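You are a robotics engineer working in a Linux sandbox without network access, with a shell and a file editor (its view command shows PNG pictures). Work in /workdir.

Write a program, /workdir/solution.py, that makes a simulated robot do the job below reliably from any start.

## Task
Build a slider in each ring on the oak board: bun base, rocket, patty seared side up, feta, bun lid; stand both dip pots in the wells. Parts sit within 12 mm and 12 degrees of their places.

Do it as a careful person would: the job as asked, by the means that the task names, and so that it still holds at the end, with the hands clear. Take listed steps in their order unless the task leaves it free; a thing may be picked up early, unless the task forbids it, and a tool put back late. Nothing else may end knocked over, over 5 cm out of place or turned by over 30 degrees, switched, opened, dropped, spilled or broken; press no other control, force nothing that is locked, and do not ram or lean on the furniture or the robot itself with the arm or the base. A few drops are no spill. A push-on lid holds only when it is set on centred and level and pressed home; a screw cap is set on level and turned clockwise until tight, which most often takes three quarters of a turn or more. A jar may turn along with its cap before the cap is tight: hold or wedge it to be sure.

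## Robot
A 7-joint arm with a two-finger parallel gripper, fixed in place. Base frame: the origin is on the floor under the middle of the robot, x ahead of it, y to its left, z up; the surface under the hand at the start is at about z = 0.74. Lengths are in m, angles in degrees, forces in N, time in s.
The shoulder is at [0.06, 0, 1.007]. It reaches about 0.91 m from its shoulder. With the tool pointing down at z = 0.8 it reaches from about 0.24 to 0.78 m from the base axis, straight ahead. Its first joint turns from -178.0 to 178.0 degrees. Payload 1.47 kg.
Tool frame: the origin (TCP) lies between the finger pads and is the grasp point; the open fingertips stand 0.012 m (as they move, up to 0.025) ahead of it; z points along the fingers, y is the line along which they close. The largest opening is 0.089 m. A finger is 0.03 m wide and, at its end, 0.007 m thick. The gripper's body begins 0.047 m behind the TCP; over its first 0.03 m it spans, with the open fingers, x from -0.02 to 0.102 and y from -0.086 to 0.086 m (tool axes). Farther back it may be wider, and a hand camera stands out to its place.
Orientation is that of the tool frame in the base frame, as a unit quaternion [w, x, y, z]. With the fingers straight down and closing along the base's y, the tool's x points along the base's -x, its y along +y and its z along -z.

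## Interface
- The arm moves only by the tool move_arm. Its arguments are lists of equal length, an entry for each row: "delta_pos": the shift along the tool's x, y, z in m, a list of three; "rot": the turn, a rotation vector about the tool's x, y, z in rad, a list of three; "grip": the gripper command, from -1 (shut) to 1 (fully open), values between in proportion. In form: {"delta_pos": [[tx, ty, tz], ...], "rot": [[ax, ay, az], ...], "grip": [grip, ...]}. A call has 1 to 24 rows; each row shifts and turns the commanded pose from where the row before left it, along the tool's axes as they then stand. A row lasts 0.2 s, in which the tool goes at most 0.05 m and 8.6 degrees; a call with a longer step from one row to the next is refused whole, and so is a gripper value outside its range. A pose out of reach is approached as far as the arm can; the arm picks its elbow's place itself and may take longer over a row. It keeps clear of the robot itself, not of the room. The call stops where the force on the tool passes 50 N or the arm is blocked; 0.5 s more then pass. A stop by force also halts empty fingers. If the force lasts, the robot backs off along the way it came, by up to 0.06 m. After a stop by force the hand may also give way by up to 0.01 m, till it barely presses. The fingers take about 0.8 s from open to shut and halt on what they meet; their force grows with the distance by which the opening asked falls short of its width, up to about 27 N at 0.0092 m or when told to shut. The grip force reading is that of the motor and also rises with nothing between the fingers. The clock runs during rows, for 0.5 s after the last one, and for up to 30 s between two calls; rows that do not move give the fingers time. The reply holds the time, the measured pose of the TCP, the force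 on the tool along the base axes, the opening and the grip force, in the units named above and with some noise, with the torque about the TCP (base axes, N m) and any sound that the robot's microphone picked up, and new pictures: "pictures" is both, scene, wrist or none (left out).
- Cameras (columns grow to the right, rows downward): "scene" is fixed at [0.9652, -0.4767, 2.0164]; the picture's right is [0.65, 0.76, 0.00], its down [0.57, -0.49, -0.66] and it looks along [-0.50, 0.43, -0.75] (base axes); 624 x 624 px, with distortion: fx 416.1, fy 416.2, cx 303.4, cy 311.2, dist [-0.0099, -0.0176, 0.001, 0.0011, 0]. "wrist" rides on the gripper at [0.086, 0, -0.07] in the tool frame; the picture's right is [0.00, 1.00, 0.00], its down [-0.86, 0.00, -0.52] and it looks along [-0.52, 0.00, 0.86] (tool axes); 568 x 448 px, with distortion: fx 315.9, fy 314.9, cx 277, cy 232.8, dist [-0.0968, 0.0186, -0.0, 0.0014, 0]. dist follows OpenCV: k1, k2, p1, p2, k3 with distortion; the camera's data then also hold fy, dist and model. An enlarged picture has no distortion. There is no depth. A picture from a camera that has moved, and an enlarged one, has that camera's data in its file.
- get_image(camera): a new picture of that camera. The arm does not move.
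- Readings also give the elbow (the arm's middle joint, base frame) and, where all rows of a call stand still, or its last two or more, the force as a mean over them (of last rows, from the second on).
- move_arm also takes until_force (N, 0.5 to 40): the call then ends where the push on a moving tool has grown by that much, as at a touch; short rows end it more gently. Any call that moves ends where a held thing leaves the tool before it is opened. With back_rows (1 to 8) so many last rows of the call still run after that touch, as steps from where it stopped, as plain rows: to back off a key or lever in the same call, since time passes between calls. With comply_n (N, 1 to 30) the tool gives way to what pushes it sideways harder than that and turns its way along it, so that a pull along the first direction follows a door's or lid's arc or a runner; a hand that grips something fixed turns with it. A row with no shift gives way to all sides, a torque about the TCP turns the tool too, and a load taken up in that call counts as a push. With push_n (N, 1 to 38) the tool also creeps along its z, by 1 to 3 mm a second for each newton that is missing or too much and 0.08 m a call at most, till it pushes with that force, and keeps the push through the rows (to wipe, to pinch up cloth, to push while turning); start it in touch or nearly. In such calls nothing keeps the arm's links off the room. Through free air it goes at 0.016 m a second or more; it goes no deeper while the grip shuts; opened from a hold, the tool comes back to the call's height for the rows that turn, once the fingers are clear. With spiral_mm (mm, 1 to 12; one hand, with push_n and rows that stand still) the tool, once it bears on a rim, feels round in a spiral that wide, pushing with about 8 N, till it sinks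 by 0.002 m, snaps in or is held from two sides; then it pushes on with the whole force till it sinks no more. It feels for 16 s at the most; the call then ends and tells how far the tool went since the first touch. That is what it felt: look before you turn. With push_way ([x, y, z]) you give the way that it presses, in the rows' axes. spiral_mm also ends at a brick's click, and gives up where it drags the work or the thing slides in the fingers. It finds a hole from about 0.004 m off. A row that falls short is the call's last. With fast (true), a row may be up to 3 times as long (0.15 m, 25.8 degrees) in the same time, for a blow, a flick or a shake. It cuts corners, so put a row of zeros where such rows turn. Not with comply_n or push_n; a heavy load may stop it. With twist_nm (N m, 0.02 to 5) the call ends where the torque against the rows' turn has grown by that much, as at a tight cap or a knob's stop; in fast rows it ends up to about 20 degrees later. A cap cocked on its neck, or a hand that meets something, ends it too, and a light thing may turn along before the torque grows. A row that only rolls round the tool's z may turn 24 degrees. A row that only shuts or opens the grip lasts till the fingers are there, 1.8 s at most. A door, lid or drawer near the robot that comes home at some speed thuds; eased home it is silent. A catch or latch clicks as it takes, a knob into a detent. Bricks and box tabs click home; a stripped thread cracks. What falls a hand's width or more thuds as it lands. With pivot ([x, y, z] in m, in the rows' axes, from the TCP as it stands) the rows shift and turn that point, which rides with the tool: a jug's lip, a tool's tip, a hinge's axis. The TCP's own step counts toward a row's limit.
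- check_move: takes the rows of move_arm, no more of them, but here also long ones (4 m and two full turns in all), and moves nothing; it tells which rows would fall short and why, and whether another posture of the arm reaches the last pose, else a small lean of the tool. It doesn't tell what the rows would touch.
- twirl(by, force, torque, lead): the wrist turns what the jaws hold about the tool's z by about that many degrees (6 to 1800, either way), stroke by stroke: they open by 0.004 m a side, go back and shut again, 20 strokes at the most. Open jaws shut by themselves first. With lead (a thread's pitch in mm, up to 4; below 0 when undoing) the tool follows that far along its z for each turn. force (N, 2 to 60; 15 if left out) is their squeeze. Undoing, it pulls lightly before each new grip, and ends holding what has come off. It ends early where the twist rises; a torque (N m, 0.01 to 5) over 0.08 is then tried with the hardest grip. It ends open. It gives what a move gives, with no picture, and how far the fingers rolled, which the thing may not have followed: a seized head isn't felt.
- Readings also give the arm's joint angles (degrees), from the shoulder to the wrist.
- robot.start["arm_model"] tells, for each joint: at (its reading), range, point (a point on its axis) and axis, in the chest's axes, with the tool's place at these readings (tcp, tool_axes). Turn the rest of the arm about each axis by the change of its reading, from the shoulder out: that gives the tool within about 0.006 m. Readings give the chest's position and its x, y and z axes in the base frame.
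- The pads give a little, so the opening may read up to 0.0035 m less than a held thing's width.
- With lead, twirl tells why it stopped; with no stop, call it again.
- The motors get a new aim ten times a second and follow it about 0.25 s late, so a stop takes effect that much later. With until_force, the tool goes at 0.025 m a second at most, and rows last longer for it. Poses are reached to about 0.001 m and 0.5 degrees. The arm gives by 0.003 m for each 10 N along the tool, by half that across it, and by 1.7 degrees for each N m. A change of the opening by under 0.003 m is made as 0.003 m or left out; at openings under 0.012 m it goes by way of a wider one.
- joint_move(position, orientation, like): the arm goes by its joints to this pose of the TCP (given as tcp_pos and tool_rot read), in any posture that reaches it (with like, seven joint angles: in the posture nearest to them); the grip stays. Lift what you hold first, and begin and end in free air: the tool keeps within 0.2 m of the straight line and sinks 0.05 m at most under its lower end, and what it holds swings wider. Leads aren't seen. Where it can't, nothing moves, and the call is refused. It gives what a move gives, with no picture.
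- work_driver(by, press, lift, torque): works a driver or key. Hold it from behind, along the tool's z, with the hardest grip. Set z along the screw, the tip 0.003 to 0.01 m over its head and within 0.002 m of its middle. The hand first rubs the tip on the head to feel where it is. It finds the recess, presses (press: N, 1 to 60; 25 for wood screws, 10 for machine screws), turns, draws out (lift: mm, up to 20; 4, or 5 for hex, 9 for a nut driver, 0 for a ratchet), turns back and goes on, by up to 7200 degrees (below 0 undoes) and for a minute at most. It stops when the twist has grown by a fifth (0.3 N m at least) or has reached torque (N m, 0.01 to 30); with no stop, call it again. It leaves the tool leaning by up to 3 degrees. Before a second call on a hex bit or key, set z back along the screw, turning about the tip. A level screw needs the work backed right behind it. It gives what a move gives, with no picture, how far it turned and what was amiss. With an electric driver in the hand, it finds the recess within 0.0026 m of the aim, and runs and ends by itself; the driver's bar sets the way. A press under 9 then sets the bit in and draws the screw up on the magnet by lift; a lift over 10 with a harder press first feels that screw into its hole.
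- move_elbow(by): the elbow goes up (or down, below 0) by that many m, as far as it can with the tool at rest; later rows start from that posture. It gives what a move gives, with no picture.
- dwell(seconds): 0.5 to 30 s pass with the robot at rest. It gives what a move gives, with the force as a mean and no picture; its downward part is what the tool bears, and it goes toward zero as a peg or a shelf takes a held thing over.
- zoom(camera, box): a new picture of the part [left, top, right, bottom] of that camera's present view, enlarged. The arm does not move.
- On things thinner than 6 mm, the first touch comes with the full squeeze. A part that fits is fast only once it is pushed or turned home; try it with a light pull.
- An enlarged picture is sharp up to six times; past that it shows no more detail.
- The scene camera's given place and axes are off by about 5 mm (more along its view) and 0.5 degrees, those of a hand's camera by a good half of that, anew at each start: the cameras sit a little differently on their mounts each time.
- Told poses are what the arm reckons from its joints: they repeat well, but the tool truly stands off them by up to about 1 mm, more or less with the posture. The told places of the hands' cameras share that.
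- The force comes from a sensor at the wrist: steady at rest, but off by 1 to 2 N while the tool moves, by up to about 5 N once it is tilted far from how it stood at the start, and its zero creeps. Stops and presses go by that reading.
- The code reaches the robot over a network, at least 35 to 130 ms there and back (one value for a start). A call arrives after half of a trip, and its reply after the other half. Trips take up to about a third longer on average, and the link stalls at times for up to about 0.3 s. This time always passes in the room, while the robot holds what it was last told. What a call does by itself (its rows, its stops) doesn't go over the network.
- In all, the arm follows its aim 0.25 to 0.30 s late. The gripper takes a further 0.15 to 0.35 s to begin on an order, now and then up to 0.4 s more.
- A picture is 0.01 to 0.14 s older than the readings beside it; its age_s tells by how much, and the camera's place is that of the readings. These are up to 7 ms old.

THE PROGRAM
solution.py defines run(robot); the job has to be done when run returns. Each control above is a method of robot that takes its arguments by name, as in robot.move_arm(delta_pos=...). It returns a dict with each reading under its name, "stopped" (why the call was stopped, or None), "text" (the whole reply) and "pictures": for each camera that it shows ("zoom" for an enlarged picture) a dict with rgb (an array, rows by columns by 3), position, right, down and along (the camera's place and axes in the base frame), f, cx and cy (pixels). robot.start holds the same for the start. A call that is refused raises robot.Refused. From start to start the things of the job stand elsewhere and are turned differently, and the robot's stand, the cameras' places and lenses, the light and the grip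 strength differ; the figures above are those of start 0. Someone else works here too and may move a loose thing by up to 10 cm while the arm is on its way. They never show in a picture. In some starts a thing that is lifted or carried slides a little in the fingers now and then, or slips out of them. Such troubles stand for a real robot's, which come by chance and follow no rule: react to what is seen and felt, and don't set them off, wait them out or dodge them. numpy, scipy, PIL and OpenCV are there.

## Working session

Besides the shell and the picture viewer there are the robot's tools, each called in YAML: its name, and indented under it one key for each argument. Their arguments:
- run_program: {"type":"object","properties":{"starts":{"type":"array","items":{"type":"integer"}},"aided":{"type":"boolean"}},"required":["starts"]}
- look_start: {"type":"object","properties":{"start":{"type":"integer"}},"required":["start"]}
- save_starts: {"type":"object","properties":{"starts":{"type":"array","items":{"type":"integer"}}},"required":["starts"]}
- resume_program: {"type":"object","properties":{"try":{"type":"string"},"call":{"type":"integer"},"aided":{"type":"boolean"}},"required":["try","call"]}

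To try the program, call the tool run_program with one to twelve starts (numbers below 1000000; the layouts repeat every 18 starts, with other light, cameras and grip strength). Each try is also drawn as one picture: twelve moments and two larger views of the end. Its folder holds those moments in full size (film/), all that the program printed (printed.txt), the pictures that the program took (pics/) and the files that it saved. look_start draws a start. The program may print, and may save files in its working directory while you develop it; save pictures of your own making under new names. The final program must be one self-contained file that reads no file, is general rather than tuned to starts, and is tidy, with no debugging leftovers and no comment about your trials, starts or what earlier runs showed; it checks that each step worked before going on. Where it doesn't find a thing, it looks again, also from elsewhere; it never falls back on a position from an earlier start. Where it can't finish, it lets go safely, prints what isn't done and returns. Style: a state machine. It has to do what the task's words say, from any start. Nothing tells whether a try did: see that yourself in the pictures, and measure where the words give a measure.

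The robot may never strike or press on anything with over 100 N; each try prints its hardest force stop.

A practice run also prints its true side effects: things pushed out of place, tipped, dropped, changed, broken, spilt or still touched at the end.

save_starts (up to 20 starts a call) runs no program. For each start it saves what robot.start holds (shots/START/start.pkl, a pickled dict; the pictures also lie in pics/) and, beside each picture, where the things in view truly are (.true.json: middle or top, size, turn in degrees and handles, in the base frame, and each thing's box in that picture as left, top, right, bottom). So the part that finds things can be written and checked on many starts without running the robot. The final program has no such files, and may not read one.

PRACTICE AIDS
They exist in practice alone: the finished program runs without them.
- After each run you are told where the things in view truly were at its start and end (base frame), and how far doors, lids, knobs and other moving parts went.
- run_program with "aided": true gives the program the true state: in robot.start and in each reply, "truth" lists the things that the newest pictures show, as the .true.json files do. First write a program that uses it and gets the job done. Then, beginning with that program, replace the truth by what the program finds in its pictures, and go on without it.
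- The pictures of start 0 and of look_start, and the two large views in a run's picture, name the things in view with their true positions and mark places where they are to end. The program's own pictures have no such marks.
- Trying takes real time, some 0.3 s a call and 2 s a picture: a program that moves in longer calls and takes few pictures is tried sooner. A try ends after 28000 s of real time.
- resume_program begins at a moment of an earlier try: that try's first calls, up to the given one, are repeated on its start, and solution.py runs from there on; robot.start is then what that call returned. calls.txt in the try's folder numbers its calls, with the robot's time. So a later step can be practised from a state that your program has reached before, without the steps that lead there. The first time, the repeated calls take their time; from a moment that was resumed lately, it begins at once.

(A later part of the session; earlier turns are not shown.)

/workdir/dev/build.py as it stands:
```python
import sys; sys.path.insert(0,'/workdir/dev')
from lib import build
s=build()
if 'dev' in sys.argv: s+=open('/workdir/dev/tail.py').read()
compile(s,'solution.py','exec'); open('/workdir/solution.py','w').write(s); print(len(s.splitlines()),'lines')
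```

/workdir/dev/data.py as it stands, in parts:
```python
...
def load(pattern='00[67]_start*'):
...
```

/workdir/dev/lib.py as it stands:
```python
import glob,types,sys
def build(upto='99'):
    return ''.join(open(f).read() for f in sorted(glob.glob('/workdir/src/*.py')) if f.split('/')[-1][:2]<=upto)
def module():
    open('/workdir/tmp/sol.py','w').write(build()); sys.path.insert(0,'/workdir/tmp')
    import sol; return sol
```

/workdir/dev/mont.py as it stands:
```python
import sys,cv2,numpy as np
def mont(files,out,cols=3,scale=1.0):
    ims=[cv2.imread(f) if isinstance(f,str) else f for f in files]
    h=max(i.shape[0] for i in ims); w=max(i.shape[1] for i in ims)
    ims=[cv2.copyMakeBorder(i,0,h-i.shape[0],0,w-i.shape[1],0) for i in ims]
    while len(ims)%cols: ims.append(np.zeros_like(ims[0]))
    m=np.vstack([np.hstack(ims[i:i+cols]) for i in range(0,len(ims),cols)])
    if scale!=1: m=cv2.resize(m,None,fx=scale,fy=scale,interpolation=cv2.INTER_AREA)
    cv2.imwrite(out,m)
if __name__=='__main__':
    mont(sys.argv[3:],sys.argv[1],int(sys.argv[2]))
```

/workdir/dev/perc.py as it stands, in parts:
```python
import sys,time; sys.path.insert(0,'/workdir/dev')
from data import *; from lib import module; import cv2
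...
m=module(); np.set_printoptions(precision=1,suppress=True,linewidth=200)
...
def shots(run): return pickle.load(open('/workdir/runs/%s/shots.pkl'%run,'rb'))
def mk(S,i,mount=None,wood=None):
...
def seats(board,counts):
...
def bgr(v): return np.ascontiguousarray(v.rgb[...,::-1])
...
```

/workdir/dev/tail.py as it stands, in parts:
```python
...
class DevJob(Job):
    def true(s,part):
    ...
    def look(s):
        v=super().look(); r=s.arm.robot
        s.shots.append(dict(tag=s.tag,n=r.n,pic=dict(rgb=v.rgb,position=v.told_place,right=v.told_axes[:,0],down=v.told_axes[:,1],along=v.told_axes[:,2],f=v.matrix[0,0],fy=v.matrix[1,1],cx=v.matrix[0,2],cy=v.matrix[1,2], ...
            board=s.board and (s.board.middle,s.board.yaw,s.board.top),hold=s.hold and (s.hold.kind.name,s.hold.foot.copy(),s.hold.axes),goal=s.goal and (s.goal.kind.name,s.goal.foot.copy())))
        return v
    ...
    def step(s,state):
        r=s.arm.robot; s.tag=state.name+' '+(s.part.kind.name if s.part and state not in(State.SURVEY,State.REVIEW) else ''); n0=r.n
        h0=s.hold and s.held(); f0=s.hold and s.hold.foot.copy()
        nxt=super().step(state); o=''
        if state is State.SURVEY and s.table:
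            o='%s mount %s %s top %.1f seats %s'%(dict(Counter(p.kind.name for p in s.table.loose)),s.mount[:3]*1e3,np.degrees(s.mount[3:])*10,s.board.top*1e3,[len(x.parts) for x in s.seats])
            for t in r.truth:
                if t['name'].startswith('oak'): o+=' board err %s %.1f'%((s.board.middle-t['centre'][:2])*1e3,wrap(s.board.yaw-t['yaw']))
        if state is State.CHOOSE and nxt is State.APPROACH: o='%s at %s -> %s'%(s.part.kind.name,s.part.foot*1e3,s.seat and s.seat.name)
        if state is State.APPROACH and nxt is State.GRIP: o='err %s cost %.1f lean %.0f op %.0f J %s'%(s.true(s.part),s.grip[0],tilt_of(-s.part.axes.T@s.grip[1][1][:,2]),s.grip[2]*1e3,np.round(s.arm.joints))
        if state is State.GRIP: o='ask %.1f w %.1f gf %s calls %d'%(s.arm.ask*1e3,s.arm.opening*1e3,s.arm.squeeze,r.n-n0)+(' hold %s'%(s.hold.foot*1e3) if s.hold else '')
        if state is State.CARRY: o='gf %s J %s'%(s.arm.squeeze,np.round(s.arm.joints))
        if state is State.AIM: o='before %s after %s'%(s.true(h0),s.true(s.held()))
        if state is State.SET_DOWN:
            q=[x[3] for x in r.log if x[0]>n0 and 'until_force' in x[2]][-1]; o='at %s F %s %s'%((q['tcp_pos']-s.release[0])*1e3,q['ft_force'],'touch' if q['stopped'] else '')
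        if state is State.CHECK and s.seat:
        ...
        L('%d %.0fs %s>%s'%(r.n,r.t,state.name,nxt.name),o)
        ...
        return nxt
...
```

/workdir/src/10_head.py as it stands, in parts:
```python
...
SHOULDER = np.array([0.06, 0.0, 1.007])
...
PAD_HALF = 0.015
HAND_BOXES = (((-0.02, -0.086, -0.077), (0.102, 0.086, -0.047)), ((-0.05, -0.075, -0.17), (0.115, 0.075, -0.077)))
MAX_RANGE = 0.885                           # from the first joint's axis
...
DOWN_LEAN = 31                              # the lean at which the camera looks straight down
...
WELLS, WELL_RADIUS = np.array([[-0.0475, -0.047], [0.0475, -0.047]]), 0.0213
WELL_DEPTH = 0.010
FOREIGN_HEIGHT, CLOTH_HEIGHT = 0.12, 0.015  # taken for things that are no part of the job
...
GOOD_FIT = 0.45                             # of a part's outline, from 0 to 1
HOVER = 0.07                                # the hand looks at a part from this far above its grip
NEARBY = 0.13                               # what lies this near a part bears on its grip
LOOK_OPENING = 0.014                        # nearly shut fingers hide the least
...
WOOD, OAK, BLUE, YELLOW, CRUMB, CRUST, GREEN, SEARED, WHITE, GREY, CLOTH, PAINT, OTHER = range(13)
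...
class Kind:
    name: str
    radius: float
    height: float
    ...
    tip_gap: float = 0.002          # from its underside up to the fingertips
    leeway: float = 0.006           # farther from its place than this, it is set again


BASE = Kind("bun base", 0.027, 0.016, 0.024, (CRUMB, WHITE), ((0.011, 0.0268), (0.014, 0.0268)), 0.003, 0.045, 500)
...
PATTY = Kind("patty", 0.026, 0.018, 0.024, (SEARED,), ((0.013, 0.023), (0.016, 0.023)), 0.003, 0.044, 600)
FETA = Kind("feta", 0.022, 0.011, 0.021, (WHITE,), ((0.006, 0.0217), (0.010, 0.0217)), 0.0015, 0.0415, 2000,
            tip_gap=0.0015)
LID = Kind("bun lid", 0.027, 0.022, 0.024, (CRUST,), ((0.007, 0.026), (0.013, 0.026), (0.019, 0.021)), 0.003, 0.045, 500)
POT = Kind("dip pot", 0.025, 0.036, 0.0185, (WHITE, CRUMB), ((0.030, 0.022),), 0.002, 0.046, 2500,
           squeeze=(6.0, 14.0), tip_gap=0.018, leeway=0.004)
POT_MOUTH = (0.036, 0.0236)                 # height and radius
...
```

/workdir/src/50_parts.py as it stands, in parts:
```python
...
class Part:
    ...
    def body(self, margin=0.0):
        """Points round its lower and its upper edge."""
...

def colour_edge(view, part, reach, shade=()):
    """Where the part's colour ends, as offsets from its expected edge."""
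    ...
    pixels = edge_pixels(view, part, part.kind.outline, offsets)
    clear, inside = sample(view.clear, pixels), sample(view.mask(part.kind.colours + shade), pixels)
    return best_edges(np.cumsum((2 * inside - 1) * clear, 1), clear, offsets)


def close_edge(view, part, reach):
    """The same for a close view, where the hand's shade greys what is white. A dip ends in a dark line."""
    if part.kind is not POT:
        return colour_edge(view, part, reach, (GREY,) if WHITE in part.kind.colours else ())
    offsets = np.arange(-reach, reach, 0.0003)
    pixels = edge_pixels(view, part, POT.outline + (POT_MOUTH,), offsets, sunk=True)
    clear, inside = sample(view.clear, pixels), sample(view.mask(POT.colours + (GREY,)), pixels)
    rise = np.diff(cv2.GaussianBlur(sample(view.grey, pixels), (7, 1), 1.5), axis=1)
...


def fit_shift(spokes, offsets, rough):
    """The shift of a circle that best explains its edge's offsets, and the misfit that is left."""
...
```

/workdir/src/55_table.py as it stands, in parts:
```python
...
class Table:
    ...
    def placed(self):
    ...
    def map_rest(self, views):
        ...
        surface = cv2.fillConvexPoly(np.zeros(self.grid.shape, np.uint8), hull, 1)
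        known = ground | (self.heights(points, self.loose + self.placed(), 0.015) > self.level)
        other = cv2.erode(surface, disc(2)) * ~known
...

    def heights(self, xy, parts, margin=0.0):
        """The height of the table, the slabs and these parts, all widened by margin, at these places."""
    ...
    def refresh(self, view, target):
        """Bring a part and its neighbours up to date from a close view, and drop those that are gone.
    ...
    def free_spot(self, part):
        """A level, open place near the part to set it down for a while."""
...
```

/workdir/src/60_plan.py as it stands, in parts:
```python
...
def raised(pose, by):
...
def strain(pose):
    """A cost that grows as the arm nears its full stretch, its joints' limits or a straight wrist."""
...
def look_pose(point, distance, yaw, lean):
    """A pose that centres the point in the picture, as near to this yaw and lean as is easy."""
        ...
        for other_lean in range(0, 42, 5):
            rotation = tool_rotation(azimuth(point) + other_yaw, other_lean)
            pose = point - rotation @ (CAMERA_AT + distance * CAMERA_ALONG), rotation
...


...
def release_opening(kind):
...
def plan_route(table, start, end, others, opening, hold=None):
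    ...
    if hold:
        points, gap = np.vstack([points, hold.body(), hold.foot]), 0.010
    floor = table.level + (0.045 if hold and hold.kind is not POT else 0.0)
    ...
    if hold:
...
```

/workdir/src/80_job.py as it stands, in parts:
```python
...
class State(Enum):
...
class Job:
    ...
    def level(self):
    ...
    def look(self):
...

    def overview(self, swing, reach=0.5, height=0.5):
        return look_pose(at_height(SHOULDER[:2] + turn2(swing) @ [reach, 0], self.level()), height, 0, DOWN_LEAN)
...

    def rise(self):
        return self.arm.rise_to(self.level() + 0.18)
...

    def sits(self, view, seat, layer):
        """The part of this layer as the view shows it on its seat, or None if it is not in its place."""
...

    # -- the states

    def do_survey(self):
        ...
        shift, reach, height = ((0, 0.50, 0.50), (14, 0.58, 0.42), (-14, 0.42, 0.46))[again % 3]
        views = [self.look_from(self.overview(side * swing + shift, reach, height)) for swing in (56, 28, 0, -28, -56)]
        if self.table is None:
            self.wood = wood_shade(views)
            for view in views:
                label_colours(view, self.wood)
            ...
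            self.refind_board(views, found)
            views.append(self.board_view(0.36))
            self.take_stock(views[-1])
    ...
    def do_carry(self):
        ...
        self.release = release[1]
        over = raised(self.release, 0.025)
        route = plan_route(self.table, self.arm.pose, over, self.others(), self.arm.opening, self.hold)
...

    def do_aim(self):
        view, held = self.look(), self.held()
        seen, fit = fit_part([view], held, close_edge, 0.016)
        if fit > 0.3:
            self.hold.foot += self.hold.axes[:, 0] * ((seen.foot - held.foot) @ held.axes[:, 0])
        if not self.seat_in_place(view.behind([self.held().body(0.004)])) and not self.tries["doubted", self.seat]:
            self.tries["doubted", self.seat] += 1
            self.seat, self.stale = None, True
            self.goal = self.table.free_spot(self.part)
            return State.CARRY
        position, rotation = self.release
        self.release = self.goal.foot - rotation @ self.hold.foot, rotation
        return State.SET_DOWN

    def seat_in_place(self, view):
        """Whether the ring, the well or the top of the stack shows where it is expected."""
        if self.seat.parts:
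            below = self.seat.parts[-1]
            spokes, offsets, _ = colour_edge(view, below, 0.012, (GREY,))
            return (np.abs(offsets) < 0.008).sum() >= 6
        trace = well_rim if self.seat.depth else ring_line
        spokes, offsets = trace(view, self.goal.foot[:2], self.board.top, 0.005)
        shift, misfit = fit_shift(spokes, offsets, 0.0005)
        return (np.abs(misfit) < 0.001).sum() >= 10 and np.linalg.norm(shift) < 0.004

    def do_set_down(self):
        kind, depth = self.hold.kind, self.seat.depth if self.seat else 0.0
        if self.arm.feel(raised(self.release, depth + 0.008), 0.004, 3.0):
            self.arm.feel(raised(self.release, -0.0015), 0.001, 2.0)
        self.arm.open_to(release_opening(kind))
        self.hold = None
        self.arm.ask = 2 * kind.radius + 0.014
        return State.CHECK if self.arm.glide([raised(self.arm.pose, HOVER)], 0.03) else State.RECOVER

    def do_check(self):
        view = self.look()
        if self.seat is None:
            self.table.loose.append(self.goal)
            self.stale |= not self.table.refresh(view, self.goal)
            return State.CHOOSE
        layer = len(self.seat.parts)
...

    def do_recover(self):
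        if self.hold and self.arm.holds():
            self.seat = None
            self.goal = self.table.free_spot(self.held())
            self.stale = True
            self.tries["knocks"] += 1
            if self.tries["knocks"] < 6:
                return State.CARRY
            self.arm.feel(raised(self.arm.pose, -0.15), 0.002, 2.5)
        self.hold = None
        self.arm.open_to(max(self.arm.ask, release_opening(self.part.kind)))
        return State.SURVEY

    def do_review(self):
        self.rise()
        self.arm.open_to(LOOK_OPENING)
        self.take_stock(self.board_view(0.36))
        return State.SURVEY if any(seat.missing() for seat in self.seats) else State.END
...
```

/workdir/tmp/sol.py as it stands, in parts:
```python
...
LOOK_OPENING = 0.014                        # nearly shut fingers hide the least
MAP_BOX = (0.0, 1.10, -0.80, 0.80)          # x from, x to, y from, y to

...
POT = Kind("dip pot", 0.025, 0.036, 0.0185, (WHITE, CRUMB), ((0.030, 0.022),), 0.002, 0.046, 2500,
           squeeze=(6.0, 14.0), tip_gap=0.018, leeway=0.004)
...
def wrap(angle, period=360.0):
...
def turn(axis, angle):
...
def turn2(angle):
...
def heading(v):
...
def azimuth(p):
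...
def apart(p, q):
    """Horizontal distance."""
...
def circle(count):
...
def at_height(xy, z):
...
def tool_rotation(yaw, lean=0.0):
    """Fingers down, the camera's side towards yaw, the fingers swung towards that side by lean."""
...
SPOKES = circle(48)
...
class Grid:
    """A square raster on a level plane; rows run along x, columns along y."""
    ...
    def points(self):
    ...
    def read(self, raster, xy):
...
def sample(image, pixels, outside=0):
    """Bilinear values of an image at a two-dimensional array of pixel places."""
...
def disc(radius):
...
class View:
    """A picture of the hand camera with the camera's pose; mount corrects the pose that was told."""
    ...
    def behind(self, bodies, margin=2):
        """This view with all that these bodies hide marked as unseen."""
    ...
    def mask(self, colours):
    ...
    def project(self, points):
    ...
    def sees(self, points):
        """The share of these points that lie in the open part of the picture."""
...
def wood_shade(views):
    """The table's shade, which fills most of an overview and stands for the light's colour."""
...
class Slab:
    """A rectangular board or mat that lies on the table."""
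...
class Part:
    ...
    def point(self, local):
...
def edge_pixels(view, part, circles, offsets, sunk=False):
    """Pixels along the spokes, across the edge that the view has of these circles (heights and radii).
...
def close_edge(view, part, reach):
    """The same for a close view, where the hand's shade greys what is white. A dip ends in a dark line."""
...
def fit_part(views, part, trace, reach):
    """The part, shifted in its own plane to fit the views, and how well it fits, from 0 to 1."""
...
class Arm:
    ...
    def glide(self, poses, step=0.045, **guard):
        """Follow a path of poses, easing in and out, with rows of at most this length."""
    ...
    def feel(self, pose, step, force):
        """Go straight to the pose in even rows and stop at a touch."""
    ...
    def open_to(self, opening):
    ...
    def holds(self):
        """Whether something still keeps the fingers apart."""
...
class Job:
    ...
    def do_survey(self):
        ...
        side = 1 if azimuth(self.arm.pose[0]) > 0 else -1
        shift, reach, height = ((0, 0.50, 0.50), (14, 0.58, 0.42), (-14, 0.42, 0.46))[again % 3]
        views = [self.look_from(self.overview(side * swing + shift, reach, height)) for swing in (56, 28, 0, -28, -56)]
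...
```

View /workdir/tmp/m1.png

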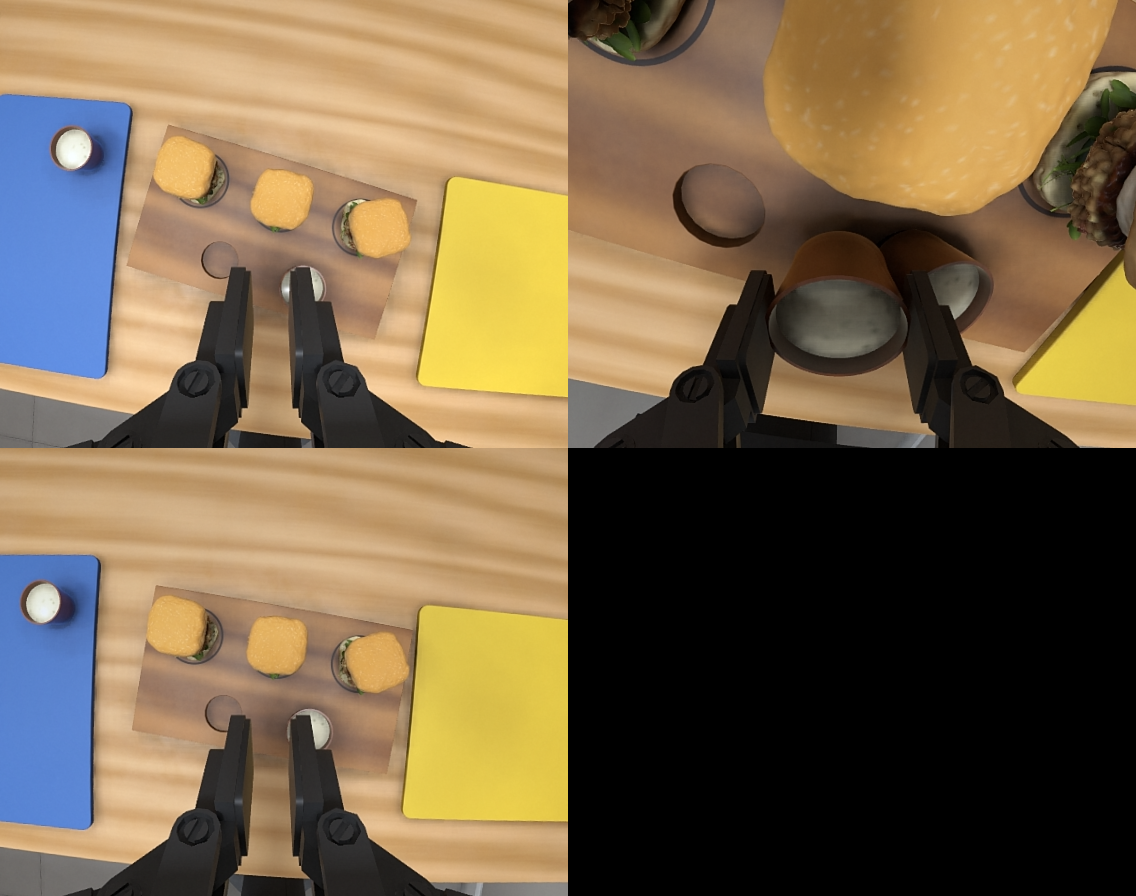

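```bash
cd /workdir && sed -i 's/((0.030, 0.022),), 0.002,/((0.030, 0.022),), 0.001,/; s/(0.010, 0.0217)), 0.0015,/(0.010, 0.0217)), 0.001,/' src/10_head.py && cat > tmp/a.py <<'E'
import sys,glob; sys.path.insert(0,'/workdir/dev')
from perc import *
for run in sorted(glob.glob('runs/009*')):
    S=shots(run[5:])
    for i,s in enumerate(S):
        if s['tag']=='AIM dip pot':
            v=mk(S,i); h=m.Part(m.POT,s['p']+s['R']@s['hold'][1],s['R']@s['hold'][2])
            r=[(m.fit_part([v],m.replace(h,foot=h.foot-d*m.UP),m.close_edge,.016),d) for d in np.arange(-.008,.016,.001)]
            (p,fit),d=max(r,key=lambda x:x[0][1])
            ts=[t for t in s['truth'] if 'pot' in t['name'] and m.apart(t['centre'],h.foot)<.02]
            if ts:
                A=m.turn('z',m.heading(s['R'][:,0])); c=np.array(ts[0]['centre'])-[0,0,.018]
                sp,off,n=m.close_edge(v,p,.008)
                print(run[-2:],s['n'],'slide %.0f fit %.2f'%(d*1e3,fit),'prior',(c-h.foot)@A*1e3,'after',(c-p.foot)@A*1e3,'sd %.2f n %d'%(off.std()*1e3,len(off)))
E
python3 tmp/a.py
```

```text
36 314 slide 1 fit 0.53 prior [0.4 0.6 1.2] after [1.3 0.1 2.2] sd 2.19 n 43
36 351 slide 1 fit 0.69 prior [-0.1 -0.3  0.6] after [-0.  -0.8  1.6] sd 1.50 n 42
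36 367 slide 5 fit 0.54 prior [0.1 0.1 0.6] after [ 5.3 -0.5  5.6] sd 1.75 n 46
36 398 slide 7 fit 0.57 prior [-0.1  0.5  1. ] after [8.  0.5 7.9] sd 1.99 n 44
37 387 slide 1 fit 0.71 prior [ 1.  -0.4 -0.9] after [1.  0.3 0.1] sd 1.90 n 46
37 419 slide 2 fit 0.68 prior [ 1.4  0.  -0. ] after [2.2 1.1 2. ] sd 1.77 n 45
37 466 slide 1 fit 0.66 prior [1.1 0.2 0.3] after [1.2 0.6 1.3] sd 2.11 n 45
37 533 slide 2 fit 0.73 prior [ 0.4  0.1 -0. ] after [2.8 1.7 2. ] sd 1.64 n 40
38 288 slide 2 fit 0.58 prior [ 1.1 -0.1 -0.9] after [2.8 0.5 1.1] sd 2.09 n 42
38 319 slide 1 fit 0.56 prior [ 1.8 -0.3 -0.3] after [2.5 1.  0.7] sd 2.05 n 43
38 335 slide -3 fit 0.87 prior [-0.4  0.5 -0.4] after [-2.1  1.8 -3.4] sd 1.41 n 38
38 402 slide 11 fit 0.71 prior [-5.4  0.4 -8.9] after [2.1 1.6 2.1] sd 1.48 n 41
38 421 slide 1 fit 0.55 prior [ 0.5  0.2 -0.2] after [1.7 1.2 0.8] sd 2.19 n 43
39 321 slide 8 fit 0.70 prior [ 0.5 -0.1 -0.2] after [10.1  1.2  7.7] sd 1.75 n 37
39 356 slide 6 fit 0.58 prior [ 0.9  0.8 -0.1] after [8.2 1.1 5.9] sd 2.16 n 46
39 372 slide 8 fit 0.50 prior [0.4 0.  0.2] after [10.3  0.6  8.2] sd 2.11 n 45
39 408 slide 1 fit 0.69 prior [ 0.7 -0.3  0.8] after [ 1.8 -0.5  1.8] sd 1.86 n 38
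```

```bash
cd /workdir && cat > tmp/b.py <<'E'
import sys,glob; sys.path.insert(0,'/workdir/dev')
from perc import *
ims=[]
for run,n in (('009_start36',314),('009_start36',398),('009_start37',419),('009_start38',335),('009_start39',321),('009_start39',372)):
    S=shots(run); i=[i for i,s in enumerate(S) if s['n']==n][0]; s=S[i]
    v=mk(S,i); p=m.Part(m.POT,s['p']+s['R']@s['hold'][1],s['R']@s['hold'][2])
    sp,off,seen=m.close_edge(v,p,.008)
    u,w=v.project(p.point([0,0,.033])).astype(int); a=cv2.copyMakeBorder(bgr(v),90,90,90,90,0)[w:w+180,u:u+180]
    a=cv2.resize(a,None,fx=3,fy=3,interpolation=cv2.INTER_CUBIC); a=cv2.convertScaleAbs(a,alpha=1.5)
    for d,o in zip(sp,off):
        j=np.argmax(m.SPOKES@d); px=m.edge_pixels(v,p,m.POT.outline+(m.POT_MOUTH,),np.array([0,o]),True)[j]
        for q,c in zip(px,((0,255,0),(0,0,255))): cv2.circle(a,tuple(np.rint((q-[u-90,w-90]+.5)*3-.5).astype(int)),2,c,-1)
    ims.append(a)
mont(ims,'tmp/m1.png',3,1.0)
E
python3 tmp/b.py
```

```text
(no output)
```

View /workdir/tmp/m1.png

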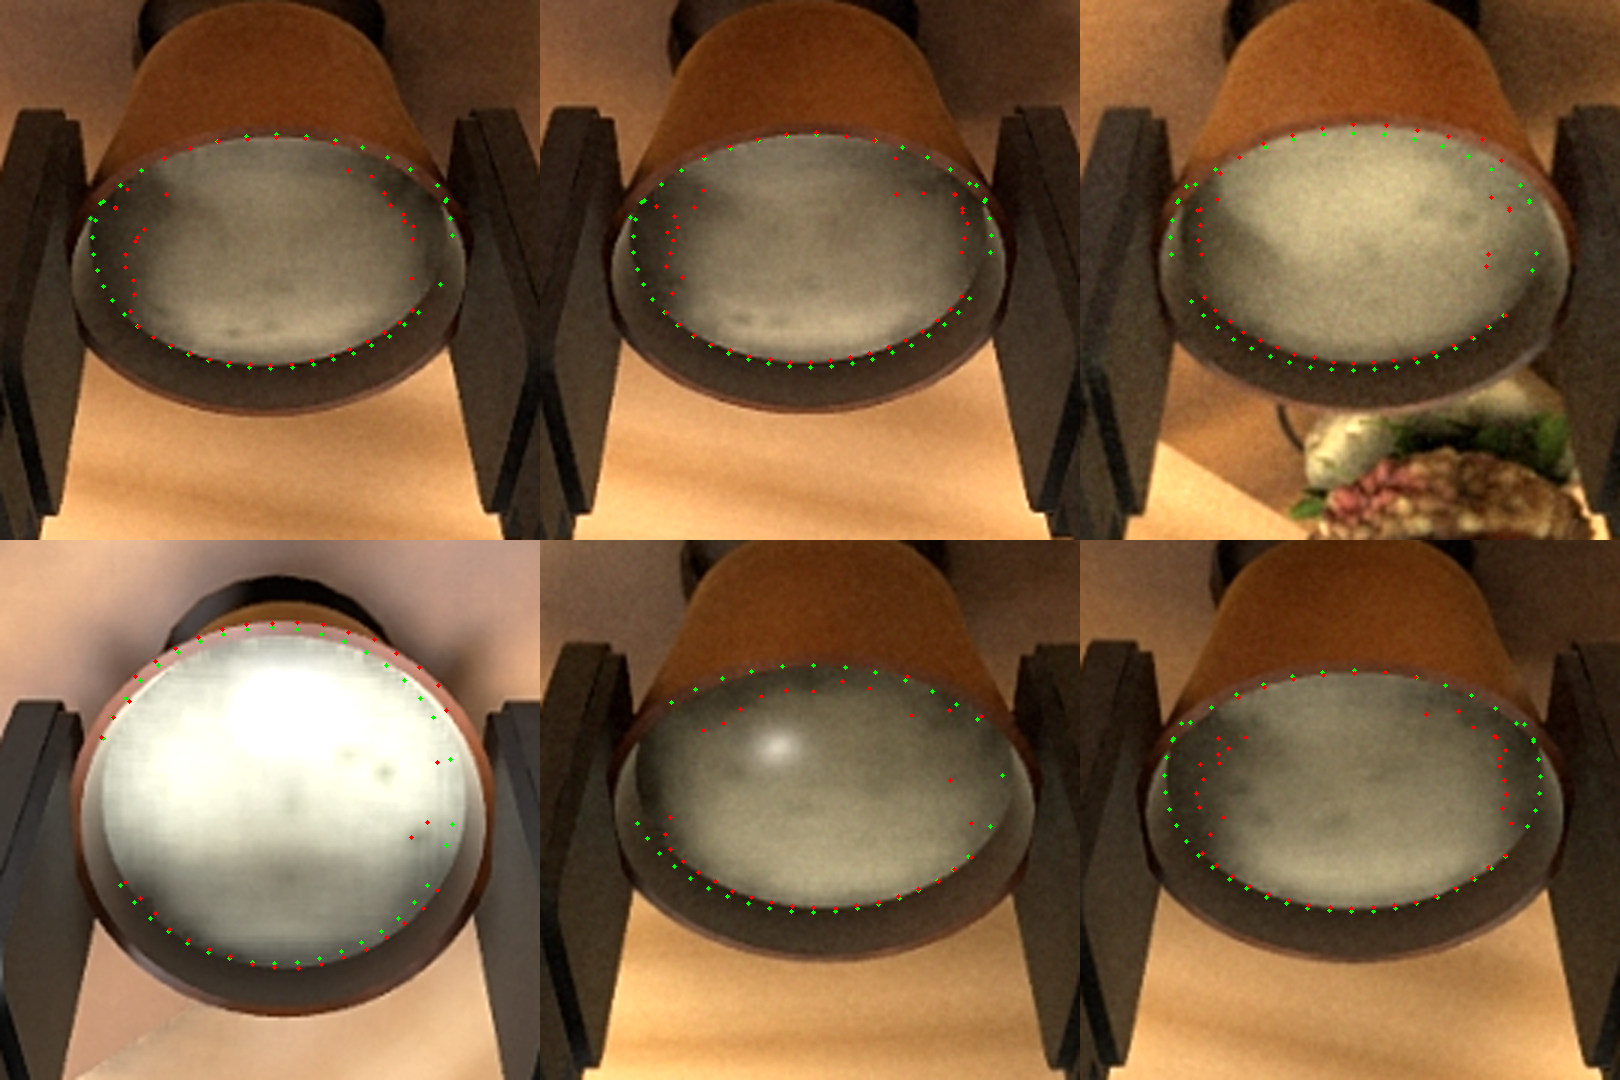

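```bash
cd /workdir && python3 - <<'E'
def sub(p,a,b):
    s=open(p).read(); assert a in s,(p,a); open(p,'w').write(s.replace(a,b))
def between(p,a,b,new):
    s=open(p).read(); i=s.index(a); j=s.index(b,i); open(p,'w').write(s[:i]+new+s[j:])
H,T,P,J='src/10_head.py','src/55_table.py','src/60_plan.py','src/80_job.py'
sub(H,"HAND_BOXES = (((-0.02, -0.086, -0.077), (0.102, 0.086, -0.047)),","HAND_BOXES = (((-0.02, -0.086, -0.077), (0.102, 0.086, -0.041)),")
sub(H,"WELL_DEPTH = 0.010","WELL_DEPTH = 0.009")
sub(H,"    leeway: float = 0.006           # farther from its place than this, it is set again\n",
"    leeway: float = 0.006           # farther from its place than this, it is set again\n    play: float = 0.009             # slid farther than this in the fingers, it is gripped again\n")
sub(H,"tip_gap=0.018, leeway=0.004)","tip_gap=0.018, leeway=0.004, play=0.003)")
sub(H,"NEARBY = 0.13 ","NUDGES = 0.003 * np.array([[0, 0], [1, 0], [-1, 0], [0, 1], [0, -1]])   # for a pot that meets its well's rim\nNEARBY = 0.13 ")
sub(T,"known = ground | (self.heights(points, self.loose + self.placed(), 0.015) > self.level)",
      "known = ground | (self.heights(points, self.loose + self.placed(), 0.015) > self.heights(points, [], 0.015))")
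sub(P,"rotation = tool_rotation(azimuth(point) + other_yaw, other_lean)","rotation = tool_rotation(other_yaw, other_lean)")
sub(P,"hold.foot]), 0.010","hold.foot]), 0.015")
between(J,"    def overview(","    def rise(",'''    def overview(self, swing, reach=0.5, distance=0.5, lean=DOWN_LEAN):
        return look_pose(at_height(SHOULDER[:2] + turn2(swing) @ [reach, 0], self.level()), distance, swing, lean)

    def board_view(self, distance, turned, lean=DOWN_LEAN):
        middle = at_height(self.board.middle, self.board.top)
        return self.look_from(look_pose(middle, distance, azimuth(middle) + turned, lean))

    def stock_view(self):
        """A view of all the seats: the board lies across the picture, above the fingers."""
        yaw = azimuth(self.board.middle) + wrap(self.board.yaw + 90 - azimuth(self.board.middle), 180)
        point = at_height(self.board.middle - turn2(yaw) @ [0.055, 0], self.board.top)
        return self.look_from(look_pose(point, 0.36, yaw, DOWN_LEAN))

''')
between(J,"    def sits(","    # -- the states",'''    def shows(self, view, seat, count):
        """Whether the seat has on top the colour that goes with this number of layers."""
        top = seat.pose(self.board, max(count - 1, 0))
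        height, colours = (top.kind.outline[-1][0], top.kind.colours) if count else (0.0, (OAK, WOOD))
        pixels = view.project(top.point(at_height(circle(16)[:, None] * [[0.005], [0.010], [0.015]], height)))
        clear = sample(view.clear, pixels)
        return (sample(view.mask(with_shade(colours)), pixels) * clear).sum() > 0.65 * max(clear.sum(), 6)

    def note_top(self, view, seat, layer):
        """Enter this layer in the seat's record if the view shows it in its place; strike it if beside it."""
        goal = seat.pose(self.board, layer)
        part, fit = fit_part([view], goal, close_edge, 0.020)
        lenient = layer < len(seat.parts) or self.tries[seat, layer] >= 3
        if fit > GOOD_FIT:
            seat.parts[layer:] = [part] if apart(part.foot, goal.foot) < goal.kind.leeway + 0.003 * lenient else []

    def take_stock(self, view):
        """Count each seat's layers by the colour on top. A top that is out of place counts as loose."""
        for seat in self.seats:
            counts = range(min(len(seat.parts) + 1, len(seat.wanted)), -1, -1)
            count = next((count for count in counts if self.shows(view, seat, count)), len(seat.parts))
            del seat.parts[count:]
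            if count:
                self.note_top(view, seat, count - 1)

''')
sub(J,'''        views = [self.look_from(self.overview(side * swing + shift, reach, height)) for swing in (56, 28, 0, -28, -56)]
        if self.table is None:
            self.wood = wood_shade(views)
''','''        far = [self.look_from(self.overview(side * swing + shift, reach, height)) for swing in (56, 28, 0, -28, -56)]
        views = far + [self.look_from(self.overview(side * swing + shift, 0.27, 0.42, 0)) for swing in (-50, 0, 50)]
        if self.table is None:
            self.wood = wood_shade(far)
''')
sub(J,"views.append(self.board_view(0.36))","views.append(self.stock_view())")
sub(J,"self.take_stock(self.board_view(0.36))","self.take_stock(self.stock_view())")
sub(J,"over = raised(self.release, 0.025)","over = raised(self.release, 0.045 + self.seat.depth if self.seat else 0.02)")
between(J,"    def do_aim(","    def do_recover(",'''    def do_aim(self):
        view, held = self.look(), self.held()
        seen, fit = fit_part([view], held, close_edge, 0.016)
        slid = fit > 0.3 and abs((seen.foot - held.foot) @ held.axes[:, 0]) > held.kind.play
        self.stale = not self.seat_in_place(view.behind([held.body(0.003), seen.body(0.003)]))
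        doubts = "doubts", self.seat, len(self.seat.parts)
        if (slid or self.stale) and self.tries[doubts] < 2:
            self.tries[doubts] += 1
            return self.set_aside()
        return State.SET_DOWN

    def seat_in_place(self, view):
        """Whether the ring, the well or the top of the stack shows where it is expected."""
        if self.seat.parts:
            below = self.seat.parts[-1]
            spokes, offsets, _ = colour_edge(view, below, 0.012, with_shade(below.kind.colours))
            return (np.abs(offsets) < 0.007).sum() >= 7 and self.shows(view, self.seat, len(self.seat.parts))
        trace = well_rim if self.seat.depth else ring_line
        spokes, offsets = trace(view, self.goal.foot[:2], self.board.top, 0.005)
        shift, misfit = fit_shift(spokes, offsets, 0.0005)
        return (np.abs(misfit) < 0.001).sum() >= 10 and np.linalg.norm(shift) < 0.004

    def set_aside(self):
        self.seat, self.goal = None, self.table.free_spot(self.held())
        return State.CARRY

    def do_set_down(self):
        kind, depth = self.hold.kind, self.seat.depth if self.seat else 0.0
        position, rotation = self.release
        for nudge in at_height(NUDGES, 0.0) @ turn("z", heading(rotation[:, 0])).T:
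            pose = position + nudge, rotation
            if self.arm.feel(raised(pose, depth + (0.004 if depth else 0.014)), 0.004, 3.0) or depth:
                self.arm.feel(raised(pose, -0.002), 0.001, 2.0)
            if not depth or self.arm.pose[0][2] < position[2] + 0.6 * depth:
                break
            self.arm.glide([raised(self.arm.pose, 0.004)])
        else:
            return State.RECOVER
        self.arm.open_to(release_opening(kind))
        self.hold = None
        self.arm.ask = 2 * kind.radius + 0.014
        return State.CHECK if self.arm.glide([raised(self.arm.pose, HOVER)], 0.03) else State.RECOVER

    def do_check(self):
        view = self.look()
        if self.seat is None:
            self.table.loose.append(self.goal)
            self.stale |= not self.table.refresh(view, self.goal)
            return State.CHOOSE
        layer = len(self.seat.parts)
        self.tries[self.seat, layer] += 1
        self.note_top(view, self.seat, layer)
        self.stale |= len(self.seat.parts) == layer
        return State.CHOOSE

''')
between(J,"    def do_recover(","    def do_review(",'''    def do_recover(self):
        self.stale = True
        if self.hold and self.arm.holds():
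            self.tries["knocks"] += 1
            if self.tries["knocks"] < 6:
                return self.set_aside()
            self.arm.feel(raised(self.arm.pose, -0.15), 0.002, 2.5)
        self.hold = None
        self.arm.open_to(max(self.arm.ask, release_opening(self.part.kind)))
        return State.SURVEY

''')
Q='src/50_parts.py'
sub(Q,'''def colour_edge(view, part, reach, shade=()):''','''def with_shade(colours):
    """The hand's shade greys what is pale."""
    return colours + (GREY,) if WHITE in colours else colours


def colour_edge(view, part, reach, colours=None):''')
sub(Q,"view.mask(part.kind.colours + shade)","view.mask(colours or part.kind.colours)")
sub(Q,'''"""The same for a close view, where the hand's shade greys what is white. A dip ends in a dark line."""''','''"""The same for a close view. There a dip ends in a dark line, inside the glint on its pot's rim."""''')
sub(Q,"colour_edge(view, part, reach, (GREY,) if WHITE in part.kind.colours else ())","colour_edge(view, part, reach, with_shade(part.kind.colours))")
sub(Q,"view.mask(POT.colours + (GREY,))","view.mask(with_shade(POT.colours))")
D='dev/tail.py'
sub(D,"if state is State.AIM: o='before %s after %s'%(s.true(h0),s.true(s.held()))","if state is State.AIM: q=fit_part([s.view],h0,close_edge,.016); o='true %s seen %.1f fit %.2f'%(s.true(h0),(q[0].foot-h0.foot)@h0.axes[:,0]*1e3,q[1])")
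sub(D,"v=super().look(); r=s.arm.robot","s.view=v=super().look(); r=s.arm.robot")
sub(D,"goal=s.goal and (s.goal.kind.name,s.goal.foot.copy())))","goal=s.goal and (s.goal.kind.name,s.goal.foot.copy()),seats=[[p.foot.copy() for p in x.parts] for x in s.seats],seat=s.seat and s.seats.index(s.seat),loose=s.table and [(p.kind.name,p.foot.copy(),p.axes) for p in s.table.loose]))")
E
cat > tmp/a.py <<'E'
import sys,json,glob; sys.path.insert(0,'/workdir/dev')
from perc import *
S=shots('009_start38'); q=S[3]
Rt=q['R']; loc=Rt.T@(q['pic']['position']-q['p']); A=Rt.T@np.stack([q['pic'][k] for k in('right','down','along')],1)
def fake(pose):
    p,R=pose; pic=dict(q['pic']); pic['position']=p+R@loc; pic['right'],pic['down'],pic['along']=(R@A).T
    return m.View(pic,pose,m.LOOK_OPENING,np.zeros(6)+1e-6)
class J(m.Job):
    def __init__(s): s.board=None
    def look_from(s,pose): s.pose=pose; return fake(pose)
for st in range(18):
    T=json.load(open(f'shots/{st}/pics/000_scene.true.json'))['things']+json.load(open(f'shots/{st}/pics/000_wrist.true.json'))['things']
    t=[t for t in T if t['name'].startswith('oak')][0]; j=J(); j.board=m.Slab(np.array(t['centre'][:2]),t['yaw'],.758)
    v=j.stock_view(); ss=seats(j.board,[5,5,5,1,1])
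    print(st,t['centre'][:2],t['yaw'],'%.1f'%m.strain(j.pose),'%.2f'%min(v.sees(p.body(.006)) for s in ss for p in s.parts),end=' | ')
j=J(); G=m.Grid((.15,.95,-.7,.7),.01)
ims=[]
for shift,reach,h in ((0,.5,.5),(14,.58,.42),(-14,.42,.46)):
    P=[j.overview(sw+shift,reach,h) for sw in (56,28,0,-28,-56)]+[j.overview(sw+shift,.27,.42,0) for sw in (-50,0,50)]
    print([round(m.strain(p),1) for p in P])
    n=sum(cv2.erode((m.sample(v.clear,v.project(m.at_height(G.points(),.76)))>.9).astype('u1'),m.disc(3)) for v in map(fake,P))
    im=np.array([[0,0,255],[0,200,255],[0,160,0]]+[[0,255,0]]*8,'u1')[n]; r=np.linalg.norm(G.points()-[.06,0],axis=-1); im[(r>.87)|(r<.2)]//=3
    ims.append(cv2.resize(im[::-1,::-1],None,fx=3,fy=3,interpolation=0))
mont(ims,'tmp/m1.png',3,1.0)
E
python3 tmp/a.py
```

```text
0 [0.545, 0.02] -89.0 0.0 1.00 | 1 [0.456, 0.154] 170.0 1.4 1.00 | 2 [0.584, 0.071] -99.0 0.3 1.00 | 3 [0.449, 0.01] -89.0 0.0 1.00 | 4 [0.597, -0.09] -90.0 0.1 1.00 | 5 [0.497, 0.06] -90.0 0.1 1.00 | 6 [0.441, 0.019] -85.0 0.0 1.00 | 7 [0.559, -0.111] -16.0 1.8 1.00 | 8 [0.498, -0.024] -90.0 0.0 1.00 | 9 [0.597, -0.088] -161.0 1.4 1.00 | 10 [0.495, 0.111] -19.0 1.4 1.00 | 11 [0.503, 0.065] -88.0 0.0 1.00 | 12 [0.46, -0.02] -3.0 2.0 1.00 | 13 [0.46, -0.079] -89.0 0.1 1.00 | 14 [0.542, 0.015] -86.0 0.0 1.00 | 15 [0.438, 0.044] 171.0 1.8 1.00 | 16 [0.54, 0.019] -84.0 0.0 1.00 | 17 [0.594, 0.123] -88.0 0.1 1.00 | [0.0, 0.0, 0.0, 0.0, 0.0, 0.0, 0.0, 0.0]
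[0.0, 0.0, 0.0, 0.0, 0.0, 0.0, 0.0, 0.0]
[0.0, 0.0, 0.0, 0.0, 0.0, 0.0, 0.0, 0.0]
```

View /workdir/tmp/m1.png

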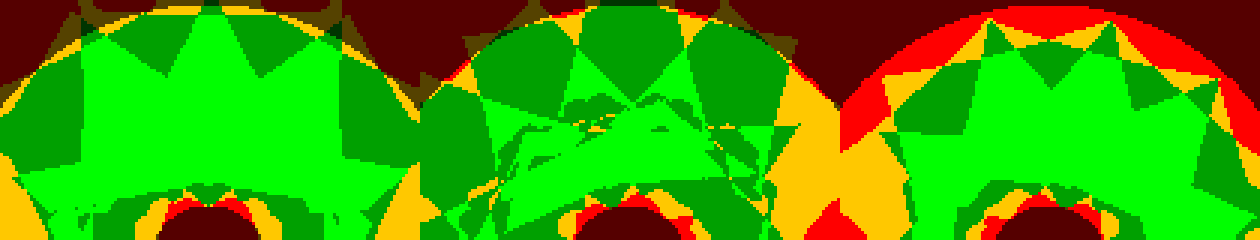

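```bash
cd /workdir && cat > dev/ed.py <<'E'
def sub(p,a,b):
    s=open(p).read(); assert a in s,(p,a); open(p,'w').write(s.replace(a,b))
def between(p,a,b,new):
    s=open(p).read(); i=s.index(a); j=s.index(b,i); open(p,'w').write(s[:i]+new+s[j:])
H,G,V,C,B,Q,T,P,A,J=['/workdir/src/'+f+'.py' for f in '10_head 20_geom 30_view 35_colour 40_board 50_parts 55_table 60_plan 70_arm 80_job'.split()]
D='/workdir/dev/tail.py'
E
python3 - <<'E'
import sys; sys.path.insert(0,'dev')
from ed import *
between(J,"        shift, reach, height = (","        if self.table is None:",'''        outer, inner = SWEEPS[again % 2]
        far = [self.look_from(self.overview(side * swing)) for swing in outer]
        views = far + [self.look_from(self.overview(side * swing, 0.21, 0.46, 0)) for swing in inner]
''')
sub(H,"MAP_BOX = (","SWEEPS = (((56, 28, 0, -28, -56), (-50, 0, 50)),    # bearings of the far and the near overviews,\n          ((70, 42, 14, -14, -42, -70), (-66, -22, 22, 66)))    # and others for a second look\nMAP_BOX = (")
s=open('tmp/a.py').read()
s=s.replace("for shift,reach,h in ((0,.5,.5),(14,.58,.42),(-14,.42,.46)):","for o,i in m.SWEEPS:").replace("[j.overview(sw+shift,reach,h) for sw in (56,28,0,-28,-56)]+[j.overview(sw+shift,.27,.42,0) for sw in (-50,0,50)]","[j.overview(sw) for sw in o]+[j.overview(sw,.21,.46,0) for sw in i]").replace("for st in range(18)","for st in range(0)")
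open('tmp/a.py','w').write(s)
E
python3 tmp/a.py; python3 tmp/h.py | cut -c1-130 | grep -v board; cp tmp/m1.png tmp/m2.png;  python3 tmp/a.py; python3 -c "
import cv2,numpy as np
a=cv2.imread('tmp/m1.png');b=cv2.imread('tmp/m2.png');b=cv2.resize(b,None,fx=.7,fy=.7);w=max(a.shape[1],b.shape[1])
cv2.imwrite('tmp/m1.png',np.vstack([np.pad(x,((0,0),(0,w-x.shape[1]),(0,0))) for x in(a,b)]))"
```

```text
[0.0, 0.0, 0.0, 0.0, 0.0, 0.0, 0.0, 0.0]
[0.0, 0.0, 0.0, 0.0, 0.0, 0.0, 0.0, 0.0, 0.0, 0.0]
    dip pot dip pot [-5.5 -0.8  6. ] tilt 14 true 0
    rocket tuft rocket [-1.4  3.4 -0. ] tilt 0 true 0
   EXTRA dip pot [674.4 255.7 748. ]
   EXTRA dip pot [729.9 164.8 746.6]
    rocket tuft rocket [-0.4 -4.5 -0. ] tilt 0 true 0
    bun base bun base [-0.7  3.8 -0. ] tilt 0 true 0
    bun base bun base [-1.7  3.6 -0. ] tilt 0 true 0
    rocket tuft rocket [-0.3  4.5 -0. ] tilt 0 true 0
    feta slice dip pot [ 3.5 -1.4 13. ] tilt 0 true 0
    bun lid bun lid [-2.4  3.2 -0. ] tilt 0 true 0
    dip pot dip pot [-0.2  3.3 -0. ] tilt 0 true 0
    rocket tuft rocket [-0.3 -3.8 -0. ] tilt 0 true 0
    rocket tuft rocket [-1.3 -3.4 -0. ] tilt 0 true 0
    feta slice feta [-0.5  2.1 -0.2] tilt 16 true 21
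    dip pot dip pot [-0.3 -1.4  3.7] tilt 18 true 19
[0.0, 0.0, 0.0, 0.0, 0.0, 0.0, 0.0, 0.0]
[0.0, 0.0, 0.0, 0.0, 0.0, 0.0, 0.0, 0.0, 0.0, 0.0]
```

View /workdir/tmp/m1.png

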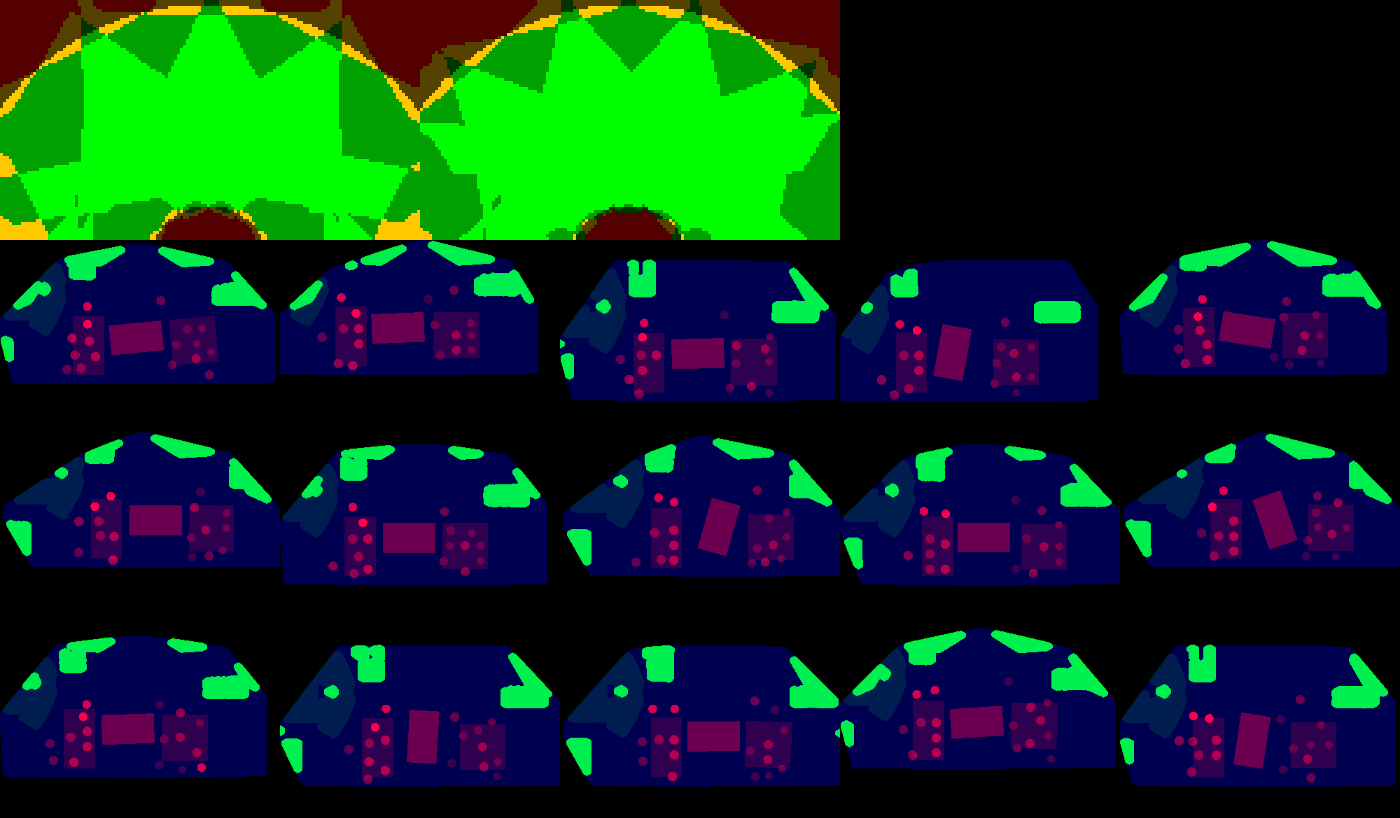

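```bash
cd /workdir && python3 dev/build.py dev
```

```text
1366 lines
```

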